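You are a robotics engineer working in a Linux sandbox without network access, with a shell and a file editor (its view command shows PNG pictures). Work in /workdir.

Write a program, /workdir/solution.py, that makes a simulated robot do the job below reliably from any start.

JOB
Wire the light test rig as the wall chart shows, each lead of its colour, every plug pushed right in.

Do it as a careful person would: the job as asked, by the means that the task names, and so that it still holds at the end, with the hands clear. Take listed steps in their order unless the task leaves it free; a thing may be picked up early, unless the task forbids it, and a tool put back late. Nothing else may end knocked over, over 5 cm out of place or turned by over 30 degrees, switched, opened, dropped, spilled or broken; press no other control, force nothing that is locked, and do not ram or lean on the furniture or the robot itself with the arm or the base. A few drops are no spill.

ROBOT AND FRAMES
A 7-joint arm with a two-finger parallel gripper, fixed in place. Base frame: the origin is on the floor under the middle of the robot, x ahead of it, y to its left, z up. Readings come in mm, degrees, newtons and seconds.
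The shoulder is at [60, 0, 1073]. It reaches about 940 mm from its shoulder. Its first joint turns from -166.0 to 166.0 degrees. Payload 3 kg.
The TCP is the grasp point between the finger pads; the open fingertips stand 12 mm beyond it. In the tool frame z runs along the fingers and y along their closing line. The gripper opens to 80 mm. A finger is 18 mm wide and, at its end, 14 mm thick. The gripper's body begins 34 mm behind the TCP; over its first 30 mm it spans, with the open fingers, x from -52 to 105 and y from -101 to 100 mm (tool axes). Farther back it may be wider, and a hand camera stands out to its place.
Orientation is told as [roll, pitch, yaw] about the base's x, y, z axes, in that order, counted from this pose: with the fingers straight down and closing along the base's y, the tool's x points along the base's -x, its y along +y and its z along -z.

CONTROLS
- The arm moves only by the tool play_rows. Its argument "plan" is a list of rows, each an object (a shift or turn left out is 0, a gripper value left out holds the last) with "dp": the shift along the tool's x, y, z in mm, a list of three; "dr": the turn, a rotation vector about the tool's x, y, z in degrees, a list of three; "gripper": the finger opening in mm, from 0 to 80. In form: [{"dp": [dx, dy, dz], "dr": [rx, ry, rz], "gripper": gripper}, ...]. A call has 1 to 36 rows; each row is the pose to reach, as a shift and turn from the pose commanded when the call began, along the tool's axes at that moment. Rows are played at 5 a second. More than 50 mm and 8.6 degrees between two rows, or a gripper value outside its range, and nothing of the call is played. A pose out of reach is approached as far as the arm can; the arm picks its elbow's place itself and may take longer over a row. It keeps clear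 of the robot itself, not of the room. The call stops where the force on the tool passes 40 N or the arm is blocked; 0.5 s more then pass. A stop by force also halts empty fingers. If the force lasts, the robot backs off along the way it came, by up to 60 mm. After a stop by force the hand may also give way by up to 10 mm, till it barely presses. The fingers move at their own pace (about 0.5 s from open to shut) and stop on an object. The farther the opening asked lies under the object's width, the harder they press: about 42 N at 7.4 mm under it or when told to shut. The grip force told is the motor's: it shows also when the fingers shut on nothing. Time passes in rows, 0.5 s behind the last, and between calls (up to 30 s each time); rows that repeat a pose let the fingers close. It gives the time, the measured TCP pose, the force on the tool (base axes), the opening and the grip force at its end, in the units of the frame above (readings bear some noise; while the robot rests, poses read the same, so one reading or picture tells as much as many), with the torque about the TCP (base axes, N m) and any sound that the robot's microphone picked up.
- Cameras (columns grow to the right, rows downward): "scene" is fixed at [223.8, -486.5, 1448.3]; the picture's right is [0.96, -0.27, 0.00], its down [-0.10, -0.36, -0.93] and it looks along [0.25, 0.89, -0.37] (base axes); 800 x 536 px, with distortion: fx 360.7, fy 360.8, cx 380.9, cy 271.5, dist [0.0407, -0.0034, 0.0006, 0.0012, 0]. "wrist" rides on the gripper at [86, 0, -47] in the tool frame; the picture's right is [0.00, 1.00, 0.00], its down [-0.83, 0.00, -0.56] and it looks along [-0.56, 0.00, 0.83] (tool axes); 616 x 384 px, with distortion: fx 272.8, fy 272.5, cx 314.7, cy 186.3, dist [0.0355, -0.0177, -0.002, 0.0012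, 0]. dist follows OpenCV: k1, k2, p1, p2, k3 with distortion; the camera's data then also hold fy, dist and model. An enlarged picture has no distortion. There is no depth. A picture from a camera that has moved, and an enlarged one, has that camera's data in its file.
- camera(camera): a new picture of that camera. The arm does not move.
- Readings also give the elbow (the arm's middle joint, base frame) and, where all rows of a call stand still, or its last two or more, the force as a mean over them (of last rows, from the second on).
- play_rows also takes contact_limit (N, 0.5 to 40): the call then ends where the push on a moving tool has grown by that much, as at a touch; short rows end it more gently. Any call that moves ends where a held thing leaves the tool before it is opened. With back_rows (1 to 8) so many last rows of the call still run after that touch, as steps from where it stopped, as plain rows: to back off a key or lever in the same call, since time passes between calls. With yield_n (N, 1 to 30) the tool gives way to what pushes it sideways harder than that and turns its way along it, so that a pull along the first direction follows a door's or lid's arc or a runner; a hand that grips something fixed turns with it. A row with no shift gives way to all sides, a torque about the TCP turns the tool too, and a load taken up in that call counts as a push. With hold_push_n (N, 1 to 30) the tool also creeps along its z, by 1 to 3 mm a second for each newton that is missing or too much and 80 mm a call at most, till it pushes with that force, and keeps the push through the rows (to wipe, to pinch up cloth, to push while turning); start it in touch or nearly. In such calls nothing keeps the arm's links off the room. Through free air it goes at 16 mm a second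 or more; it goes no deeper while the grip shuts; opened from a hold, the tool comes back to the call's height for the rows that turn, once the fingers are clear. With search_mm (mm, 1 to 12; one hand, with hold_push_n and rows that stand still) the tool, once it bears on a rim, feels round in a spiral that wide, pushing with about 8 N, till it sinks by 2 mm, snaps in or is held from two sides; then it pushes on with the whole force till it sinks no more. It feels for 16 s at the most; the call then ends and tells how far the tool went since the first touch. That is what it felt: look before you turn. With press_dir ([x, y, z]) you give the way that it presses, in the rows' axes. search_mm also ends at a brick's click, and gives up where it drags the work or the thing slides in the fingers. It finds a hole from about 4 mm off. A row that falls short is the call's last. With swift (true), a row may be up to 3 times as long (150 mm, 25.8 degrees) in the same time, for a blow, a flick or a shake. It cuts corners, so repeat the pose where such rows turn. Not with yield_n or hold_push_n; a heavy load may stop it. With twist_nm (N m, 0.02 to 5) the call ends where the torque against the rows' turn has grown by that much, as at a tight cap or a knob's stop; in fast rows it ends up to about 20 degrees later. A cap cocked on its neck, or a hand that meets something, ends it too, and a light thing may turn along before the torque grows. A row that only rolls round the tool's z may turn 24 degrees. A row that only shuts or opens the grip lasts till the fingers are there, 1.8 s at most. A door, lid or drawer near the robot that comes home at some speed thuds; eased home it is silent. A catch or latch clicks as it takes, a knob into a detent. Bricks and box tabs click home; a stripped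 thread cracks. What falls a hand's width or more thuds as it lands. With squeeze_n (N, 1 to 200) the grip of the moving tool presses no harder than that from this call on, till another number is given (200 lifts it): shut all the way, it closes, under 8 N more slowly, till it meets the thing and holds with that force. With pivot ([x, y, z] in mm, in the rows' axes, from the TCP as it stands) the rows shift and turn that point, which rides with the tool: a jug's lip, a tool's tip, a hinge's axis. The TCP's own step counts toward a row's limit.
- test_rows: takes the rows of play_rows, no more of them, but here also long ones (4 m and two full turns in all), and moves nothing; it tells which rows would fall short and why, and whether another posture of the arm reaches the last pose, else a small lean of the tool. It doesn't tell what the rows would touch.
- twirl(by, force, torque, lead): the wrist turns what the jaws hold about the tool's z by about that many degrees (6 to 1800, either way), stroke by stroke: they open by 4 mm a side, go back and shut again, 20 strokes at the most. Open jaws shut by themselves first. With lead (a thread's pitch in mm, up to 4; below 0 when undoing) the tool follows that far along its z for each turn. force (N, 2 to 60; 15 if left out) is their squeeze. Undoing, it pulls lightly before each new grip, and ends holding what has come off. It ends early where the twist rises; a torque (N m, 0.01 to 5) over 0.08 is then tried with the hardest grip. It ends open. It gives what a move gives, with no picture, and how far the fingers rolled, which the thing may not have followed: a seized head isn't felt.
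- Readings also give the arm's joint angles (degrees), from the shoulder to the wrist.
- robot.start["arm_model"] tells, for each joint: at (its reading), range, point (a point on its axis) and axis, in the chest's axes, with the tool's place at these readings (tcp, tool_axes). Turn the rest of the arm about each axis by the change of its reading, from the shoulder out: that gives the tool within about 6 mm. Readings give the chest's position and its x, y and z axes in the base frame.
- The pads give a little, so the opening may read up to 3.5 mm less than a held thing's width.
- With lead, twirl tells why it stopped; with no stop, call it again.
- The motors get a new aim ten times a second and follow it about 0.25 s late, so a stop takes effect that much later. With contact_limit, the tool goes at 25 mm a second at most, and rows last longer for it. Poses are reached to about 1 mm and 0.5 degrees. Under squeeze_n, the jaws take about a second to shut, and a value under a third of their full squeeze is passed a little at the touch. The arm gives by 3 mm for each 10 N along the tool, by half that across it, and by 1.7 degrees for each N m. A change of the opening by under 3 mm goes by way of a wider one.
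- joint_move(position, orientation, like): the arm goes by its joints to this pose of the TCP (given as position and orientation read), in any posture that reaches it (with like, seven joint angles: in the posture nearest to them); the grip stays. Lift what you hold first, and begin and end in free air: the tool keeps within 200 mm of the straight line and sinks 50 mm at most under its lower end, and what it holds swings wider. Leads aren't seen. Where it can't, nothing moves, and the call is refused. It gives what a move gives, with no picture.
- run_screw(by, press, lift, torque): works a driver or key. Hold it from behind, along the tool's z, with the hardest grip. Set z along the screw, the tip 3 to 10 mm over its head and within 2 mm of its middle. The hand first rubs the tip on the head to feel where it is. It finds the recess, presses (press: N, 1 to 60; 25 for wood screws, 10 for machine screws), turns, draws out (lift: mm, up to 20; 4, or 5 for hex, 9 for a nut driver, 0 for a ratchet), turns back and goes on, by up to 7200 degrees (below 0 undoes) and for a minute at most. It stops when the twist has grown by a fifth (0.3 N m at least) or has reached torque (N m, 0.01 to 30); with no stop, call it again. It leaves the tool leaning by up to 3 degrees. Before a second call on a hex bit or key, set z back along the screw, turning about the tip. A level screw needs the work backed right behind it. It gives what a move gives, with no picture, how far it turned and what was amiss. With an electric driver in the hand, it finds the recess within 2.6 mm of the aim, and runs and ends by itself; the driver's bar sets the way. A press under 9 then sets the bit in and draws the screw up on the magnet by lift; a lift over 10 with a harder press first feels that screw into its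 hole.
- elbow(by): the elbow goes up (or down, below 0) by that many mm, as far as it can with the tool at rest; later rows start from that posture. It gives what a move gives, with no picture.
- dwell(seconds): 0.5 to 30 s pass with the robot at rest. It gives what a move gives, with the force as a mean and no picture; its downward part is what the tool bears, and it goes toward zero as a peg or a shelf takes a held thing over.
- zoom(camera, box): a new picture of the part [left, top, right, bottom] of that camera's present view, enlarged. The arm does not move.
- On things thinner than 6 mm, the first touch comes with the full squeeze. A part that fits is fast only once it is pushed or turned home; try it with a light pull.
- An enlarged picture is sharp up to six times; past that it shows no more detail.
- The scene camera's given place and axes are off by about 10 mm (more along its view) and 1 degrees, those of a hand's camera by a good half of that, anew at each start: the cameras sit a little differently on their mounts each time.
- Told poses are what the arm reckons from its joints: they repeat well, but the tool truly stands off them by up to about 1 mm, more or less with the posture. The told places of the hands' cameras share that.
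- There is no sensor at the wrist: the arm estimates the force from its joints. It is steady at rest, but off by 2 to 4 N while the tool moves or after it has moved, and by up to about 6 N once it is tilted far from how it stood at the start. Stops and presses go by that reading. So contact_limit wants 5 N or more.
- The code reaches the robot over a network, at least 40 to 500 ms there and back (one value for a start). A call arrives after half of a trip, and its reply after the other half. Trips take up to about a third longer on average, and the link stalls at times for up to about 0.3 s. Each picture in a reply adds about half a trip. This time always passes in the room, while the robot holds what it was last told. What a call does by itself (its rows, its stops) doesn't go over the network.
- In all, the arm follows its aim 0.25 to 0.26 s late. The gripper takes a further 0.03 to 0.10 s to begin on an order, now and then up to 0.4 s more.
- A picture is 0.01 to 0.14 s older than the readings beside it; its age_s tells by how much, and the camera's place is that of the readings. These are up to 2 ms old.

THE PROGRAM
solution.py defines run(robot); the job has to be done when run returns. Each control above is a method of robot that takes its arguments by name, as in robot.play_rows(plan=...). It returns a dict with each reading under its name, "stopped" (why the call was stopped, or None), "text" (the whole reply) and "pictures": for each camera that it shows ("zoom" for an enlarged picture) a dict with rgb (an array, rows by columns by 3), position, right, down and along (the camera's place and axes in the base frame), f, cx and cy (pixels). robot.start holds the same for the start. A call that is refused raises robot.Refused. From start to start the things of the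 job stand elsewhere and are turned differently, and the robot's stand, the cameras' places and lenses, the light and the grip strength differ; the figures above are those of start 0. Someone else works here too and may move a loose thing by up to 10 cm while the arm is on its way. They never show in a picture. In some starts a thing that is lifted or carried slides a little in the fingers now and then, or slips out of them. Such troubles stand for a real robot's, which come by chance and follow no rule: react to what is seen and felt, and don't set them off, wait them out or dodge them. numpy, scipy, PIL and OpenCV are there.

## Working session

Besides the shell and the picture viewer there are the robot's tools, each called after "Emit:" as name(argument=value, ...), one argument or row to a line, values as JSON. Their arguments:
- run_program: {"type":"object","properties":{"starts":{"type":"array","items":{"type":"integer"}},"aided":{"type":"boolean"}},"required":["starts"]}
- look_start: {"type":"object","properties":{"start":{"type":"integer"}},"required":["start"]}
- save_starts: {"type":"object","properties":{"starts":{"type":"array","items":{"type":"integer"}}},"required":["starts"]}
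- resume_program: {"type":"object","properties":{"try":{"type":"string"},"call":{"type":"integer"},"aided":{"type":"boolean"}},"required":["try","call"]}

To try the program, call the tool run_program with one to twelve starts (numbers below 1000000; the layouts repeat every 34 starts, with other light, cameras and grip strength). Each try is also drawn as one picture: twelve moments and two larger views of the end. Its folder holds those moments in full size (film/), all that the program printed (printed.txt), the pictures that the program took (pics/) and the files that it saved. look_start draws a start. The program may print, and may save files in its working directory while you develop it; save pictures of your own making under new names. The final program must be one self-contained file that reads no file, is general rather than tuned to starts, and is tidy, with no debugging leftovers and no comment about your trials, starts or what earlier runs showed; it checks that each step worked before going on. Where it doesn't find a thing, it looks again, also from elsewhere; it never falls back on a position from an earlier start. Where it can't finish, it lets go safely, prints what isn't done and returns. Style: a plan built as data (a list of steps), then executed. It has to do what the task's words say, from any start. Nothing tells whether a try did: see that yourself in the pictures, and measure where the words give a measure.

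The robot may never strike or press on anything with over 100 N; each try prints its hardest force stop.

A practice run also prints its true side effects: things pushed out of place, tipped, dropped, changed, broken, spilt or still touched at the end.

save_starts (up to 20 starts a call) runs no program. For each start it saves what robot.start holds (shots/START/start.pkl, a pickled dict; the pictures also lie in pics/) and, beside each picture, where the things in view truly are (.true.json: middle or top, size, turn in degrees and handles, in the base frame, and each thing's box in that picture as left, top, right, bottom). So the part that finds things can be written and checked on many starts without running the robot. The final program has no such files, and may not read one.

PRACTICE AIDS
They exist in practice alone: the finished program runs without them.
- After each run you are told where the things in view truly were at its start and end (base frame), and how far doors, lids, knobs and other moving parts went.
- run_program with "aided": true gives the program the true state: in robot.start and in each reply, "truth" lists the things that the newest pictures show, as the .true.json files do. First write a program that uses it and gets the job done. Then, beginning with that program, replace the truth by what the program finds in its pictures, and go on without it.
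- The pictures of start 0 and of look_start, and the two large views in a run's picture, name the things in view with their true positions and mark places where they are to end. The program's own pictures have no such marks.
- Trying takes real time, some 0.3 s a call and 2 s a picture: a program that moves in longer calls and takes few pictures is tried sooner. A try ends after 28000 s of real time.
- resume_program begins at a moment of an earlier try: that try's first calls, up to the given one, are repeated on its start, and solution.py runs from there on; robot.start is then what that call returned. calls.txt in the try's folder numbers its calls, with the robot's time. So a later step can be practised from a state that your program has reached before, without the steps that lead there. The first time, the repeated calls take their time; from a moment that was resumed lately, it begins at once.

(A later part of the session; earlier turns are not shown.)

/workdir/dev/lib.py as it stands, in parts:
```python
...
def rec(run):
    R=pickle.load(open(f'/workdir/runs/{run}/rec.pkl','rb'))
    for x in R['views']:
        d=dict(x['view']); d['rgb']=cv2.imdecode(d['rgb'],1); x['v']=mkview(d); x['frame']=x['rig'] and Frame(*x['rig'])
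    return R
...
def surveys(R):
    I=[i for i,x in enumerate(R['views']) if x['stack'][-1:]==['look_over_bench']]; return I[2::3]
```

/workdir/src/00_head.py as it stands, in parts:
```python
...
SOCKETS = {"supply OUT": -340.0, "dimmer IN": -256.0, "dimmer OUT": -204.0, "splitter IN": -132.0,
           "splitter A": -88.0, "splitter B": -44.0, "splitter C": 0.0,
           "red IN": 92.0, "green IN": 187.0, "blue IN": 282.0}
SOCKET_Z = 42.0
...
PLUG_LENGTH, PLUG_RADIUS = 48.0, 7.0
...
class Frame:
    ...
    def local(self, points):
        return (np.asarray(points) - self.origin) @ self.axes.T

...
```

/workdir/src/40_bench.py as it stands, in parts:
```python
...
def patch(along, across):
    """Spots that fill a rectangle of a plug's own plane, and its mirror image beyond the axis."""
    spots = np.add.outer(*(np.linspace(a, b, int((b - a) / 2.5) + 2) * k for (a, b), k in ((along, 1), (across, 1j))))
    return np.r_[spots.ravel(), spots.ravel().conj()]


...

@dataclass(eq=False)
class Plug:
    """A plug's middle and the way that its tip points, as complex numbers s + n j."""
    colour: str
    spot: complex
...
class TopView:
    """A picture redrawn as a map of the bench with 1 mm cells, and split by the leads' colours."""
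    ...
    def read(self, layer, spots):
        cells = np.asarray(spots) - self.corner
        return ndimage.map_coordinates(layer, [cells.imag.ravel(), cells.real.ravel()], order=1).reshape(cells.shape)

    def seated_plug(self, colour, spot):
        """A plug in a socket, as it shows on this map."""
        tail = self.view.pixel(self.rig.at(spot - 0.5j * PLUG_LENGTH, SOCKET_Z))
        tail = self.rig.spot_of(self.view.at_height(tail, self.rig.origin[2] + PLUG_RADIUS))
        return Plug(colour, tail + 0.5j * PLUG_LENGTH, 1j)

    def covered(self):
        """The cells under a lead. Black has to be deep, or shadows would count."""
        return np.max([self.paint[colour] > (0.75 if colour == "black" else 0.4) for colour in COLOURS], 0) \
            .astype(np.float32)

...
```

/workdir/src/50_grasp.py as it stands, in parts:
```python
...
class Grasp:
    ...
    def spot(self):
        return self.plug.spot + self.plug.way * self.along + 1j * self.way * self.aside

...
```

View /workdir/tmp/a.png

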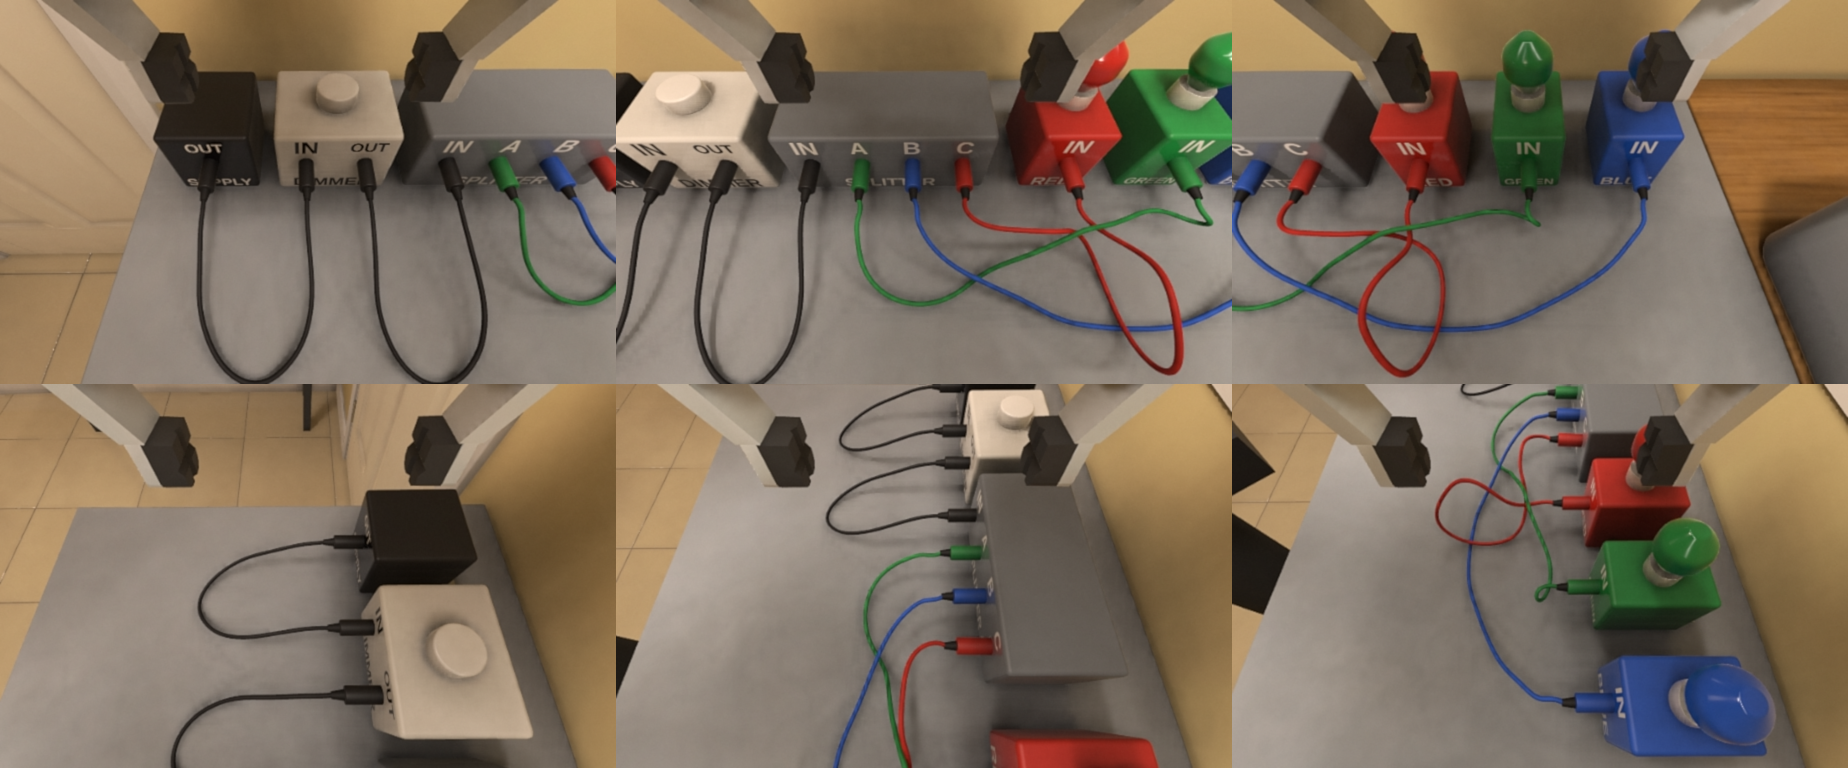

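View /workdir/tmp/b.png

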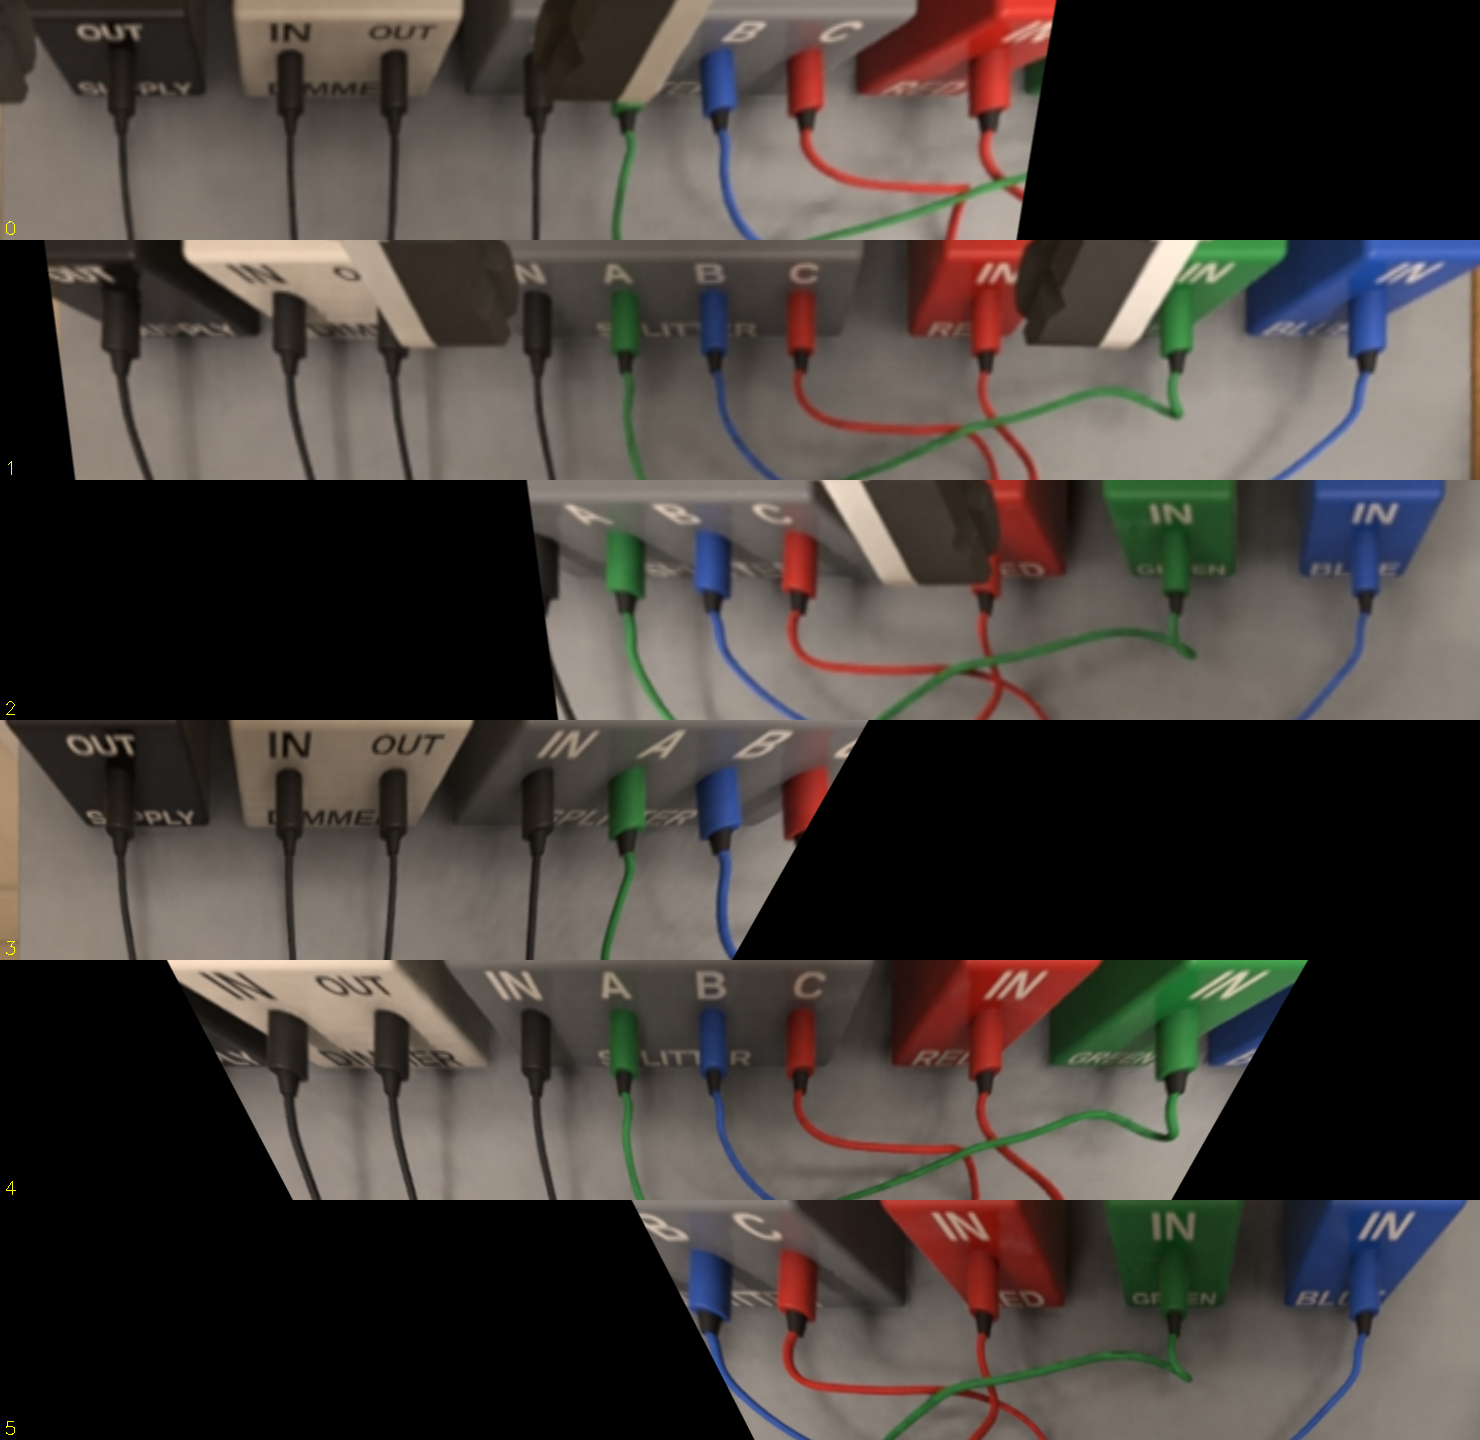

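View /workdir/tmp/c.png

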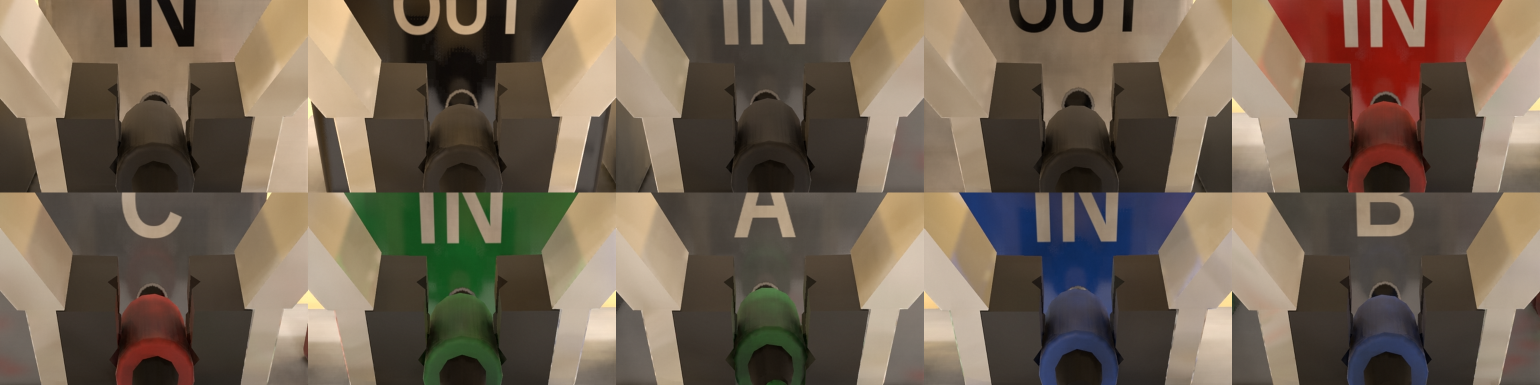

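```bash
cd /workdir; python - <<'E'
p='/workdir/src/40_bench.py'; s=open(p).read()
i=s.index('    def seated_plug('); j=s.index('    def covered(')
s=s[:i]+'''    def lowered(self, spots):
        """Where things at the sockets' height show on this map."""
        height = self.rig.local(self.view.place)[2]
        return self.nadir + (spots - self.nadir) * (height - PLUG_RADIUS) / (height - SOCKET_Z)

    def socket_plug(self, colour, seat):
        """The plug whose rear stands out of a socket; its likeness is low if the socket is empty."""
        spots = seat + np.add.outer(np.arange(-2, 2.1, 1.0), 1j * np.arange(-11, 3, 0.5)).ravel()
        scores = sum(weight * self.read(self.paint[paint or colour], self.lowered(spots[:, None] + 1j * shape)).mean(1)
                     for weight, paint, shape in REAR_LOOKS)
        return Plug(colour, spots[scores.argmax()], 1j, scores.max())

    def as_shown(self, plug):
        """A plug in a socket, put where its cable begins on this map."""
        return replace(plug, spot=self.lowered(plug.tail) + plug.spot - plug.tail)

'''+s[j:]
s=s.replace('''

@dataclass(eq=False)
class Plug:''','''REAR_LOOKS = [(0.5, None, patch((-14.5, -12.5), (1, 6))), (-0.3, None, patch((-24, -20), (5.5, 8))),
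              (0.5, "black", patch((-24, -19), (0.5, 2))), (0.2, None, patch((-31, -27), (0.5, 1)))]


@dataclass(eq=False)
class Plug:''')
open(p,'w').write(s)
E
cat > dev/t11.py <<'E'
exec(open('dev/lib.py').read())
for run in sys.argv[1:]:
    R=rec(run); col=dict(zip(SOCKETS,'black black black black green blue red red green blue'.split()))
    for i in surveys(R)[1:]:
        xs=R['views'][i-2:i+1]; tops=[TopView(x['v'],x['frame']) for x in xs]; out=[]
        for k,s in xs[0]['sockets'].items():
            t=min(tops,key=lambda t:abs(t.nadir.real-s)); p=t.socket_plug(col[k],complex(s,-12.5))
            out.append(f"{'*' if k in xs[0]['seated'] else ' '}{p.likeness:.2f}({p.spot.real-s:2.0f},{p.spot.imag+12.5:4.1f})")
        print(i,*out)
E
python dev/t11.py 008_start4 008_start1
```

```text
13  0.00(-2,-11.0)  0.00(-2,-11.0)  0.00(-2,-11.0)  0.00(-2,-11.0)  0.00(-2,-11.0)  0.00(-2,-11.0)  0.00(-2,-11.0)  0.00(-2,-11.0)  0.00(-2, 2.0)  0.27(-2, 2.5)
18  0.00(-2,-11.0) *1.11( 1, 2.5)  0.00(-2,-11.0)  0.00(-2,-11.0)  0.00(-2,-11.0)  0.00(-2,-11.0)  0.00(-2,-11.0)  0.00(-2,-11.0)  0.00(-1, 1.0)  0.27(-2, 2.5)
23 *1.14( 1, 2.5) *1.11( 1, 2.5)  0.00(-2,-11.0)  0.00(-2,-11.0)  0.00(-2,-11.0)  0.00(-2,-11.0)  0.00(-2,-11.0)  0.00(-2,-11.0)  0.00(-1, 1.5)  0.28( 2, 2.5)
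28 *1.14( 1, 2.5) *1.12( 1, 2.5)  0.00(-2,-11.0) *0.12( 2,-10.5)  0.00(-2,-11.0)  0.00(-2,-11.0)  0.00(-2,-11.0)  0.00(-2,-11.0)  0.00(-1, 1.0)  0.27( 2, 2.5)
33 *1.16( 1, 2.5) *1.12( 1, 2.5) *1.10( 0, 2.5) *0.09( 2,-11.0)  0.00(-2,-11.0)  0.00(-2,-11.0)  0.00(-2,-11.0)  0.00(-2,-11.0)  0.00(-2, 2.0)  0.30(-2, 2.5)
38 *1.15( 1, 2.5) *1.13( 1, 2.5) *1.09( 0, 2.5) *0.13( 2,-11.0)  0.00(-2,-11.0)  0.00(-2,-11.0)  0.00(-2,-11.0) *0.87( 0, 2.5)  0.00(-2, 2.0)  0.30(-2, 2.5)
43 *1.14( 1, 2.5) *1.11( 1, 2.5) *1.09( 0, 2.5) *0.14( 1,-11.0)  0.00(-2,-11.0)  0.00(-2,-11.0) *0.92( 1, 2.5) *0.80( 0, 2.5)  0.00(-1, 1.0)  0.31(-2, 2.5)
48 *1.15( 1, 2.5) *1.13( 1, 2.5) *1.12( 0, 2.5) *0.08( 1,-11.0)  0.00(-2,-11.0)  0.00(-2,-11.0) *0.96( 0, 2.5) *0.84( 0, 2.5) *1.09( 1, 2.5)  0.27(-2, 2.5)
53 *1.15( 1, 2.5) *1.10( 1, 2.5) *1.10( 0, 2.5) *0.13( 2,-11.0) *1.12( 1, 2.5)  0.00(-2,-11.0) *1.01( 0, 2.5) *0.96( 0, 2.5) *1.09( 1, 2.5)  0.31(-2, 2.5)
58 *1.14( 1, 2.5) *1.11( 1, 2.5) *1.10( 0, 2.5) *0.15( 2,-11.0) *1.12( 1, 2.5)  0.00(-2,-11.0) *0.95( 0, 2.5) *0.78(-1, 2.5) *1.10( 0, 2.5) *1.08( 0, 2.5)
63 *1.16( 1, 2.5) *1.13( 1, 2.5) *1.10( 1, 2.5) *0.08( 1,-11.0) *1.11( 1, 2.5) *0.98( 2, 2.5) *0.98( 0, 2.5) *0.93( 0, 2.5) *1.07( 1, 2.5) *1.06( 0, 2.5)
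13  0.00(-2,-11.0)  0.00(-2,-11.0)  0.25( 2,-11.0)  0.23( 2, 2.5)  0.00(-2,-11.0)  0.00(-2,-11.0)  0.29( 2, 2.5)  0.00(-2,-11.0)  0.10(-1,-11.0)  0.33( 2,-6.5)
18  0.00(-1, 2.5) *1.12( 0, 2.5)  0.25( 2,-11.0)  0.22( 2, 2.5)  0.00(-2,-11.0)  0.00(-2,-11.0)  0.25( 2, 2.5)  0.00(-2,-11.0)  0.11( 0,-11.0)  0.44( 2,-6.5)
23 *1.16( 0, 2.5) *1.15( 0, 2.5)  0.23( 2,-11.0)  0.20( 1,-3.0)  0.00(-2,-11.0)  0.00(-2,-11.0)  0.21( 2, 2.5)  0.00(-2,-11.0)  0.09(-2,-10.5)  0.43( 2,-6.5)
28 *1.09( 2, 2.5) *0.00(-2,-11.0)  0.03( 2, 2.5) *0.76( 1, 0.5)  0.00(-2,-11.0)  0.00(-2,-11.0)  0.28( 2, 2.5)  0.00(-2,-11.0)  0.11( 0,-11.0)  0.40( 2,-6.5)
33 *1.15( 2, 2.5) *0.03( 2, 2.5) *1.13( 0, 2.5) *0.88( 1, 2.0)  0.00(-2,-11.0)  0.00(-2,-11.0)  0.23( 2, 2.5)  0.00(-2,-11.0)  0.09( 0,-11.0)  0.35( 2,-6.5)
38 *1.14( 2, 2.5) *0.00(-2,-11.0) *1.16( 0, 2.5) *0.99( 0, 2.5)  0.00(-2,-11.0)  0.00(-2,-11.0) *1.13( 0, 2.5)  0.00(-2,-11.0)  0.09( 0,-11.0)  0.32(-2,-7.0)
43 *1.15( 2, 2.5) *0.00( 2, 2.5) *1.14( 0, 2.5) *0.83( 0, 0.5)  0.00(-2,-11.0)  0.00(-2,-11.0) *0.97( 0, 2.5) *1.04( 1, 2.5)  0.08(-1,-11.0)  0.43( 2,-7.0)
48 *1.14( 2, 2.5) *0.00(-2,-11.0) *1.15( 0, 2.5) *0.66( 0,-2.0)  0.00(-2,-11.0)  0.00(-2,-11.0) *0.95( 0, 2.5) *1.06( 1, 2.5) *1.15( 0, 2.5)  0.34(-2,-6.5)
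53 *1.14( 2, 2.0) *0.02( 2, 2.5) *1.14( 0, 2.5) *0.78( 0,-0.5) *1.13( 1, 2.5)  0.00(-2,-11.0) *1.01( 0, 2.5) *1.08( 1, 2.5) *1.12( 0, 2.5)  0.39( 2,-6.5)
58 *1.14( 2, 2.5) *0.00( 2, 2.5) *1.16( 0, 2.5) *0.94( 0, 0.5) *1.13( 1, 2.5)  0.00(-2,-11.0) *1.02( 0, 2.5) *1.04( 1, 2.5) *1.10( 0, 2.5) *1.07( 0, 2.5)
63 *1.14( 2, 2.5) *0.02( 2, 2.5) *1.17( 0, 2.5) *0.79( 0, 0.5) *1.14( 1, 2.5) *1.08( 2, 2.5) *1.01( 0, 2.5) *1.10( 1, 2.5) *1.11( 0, 2.5) *1.09(-1, 2.5)
```

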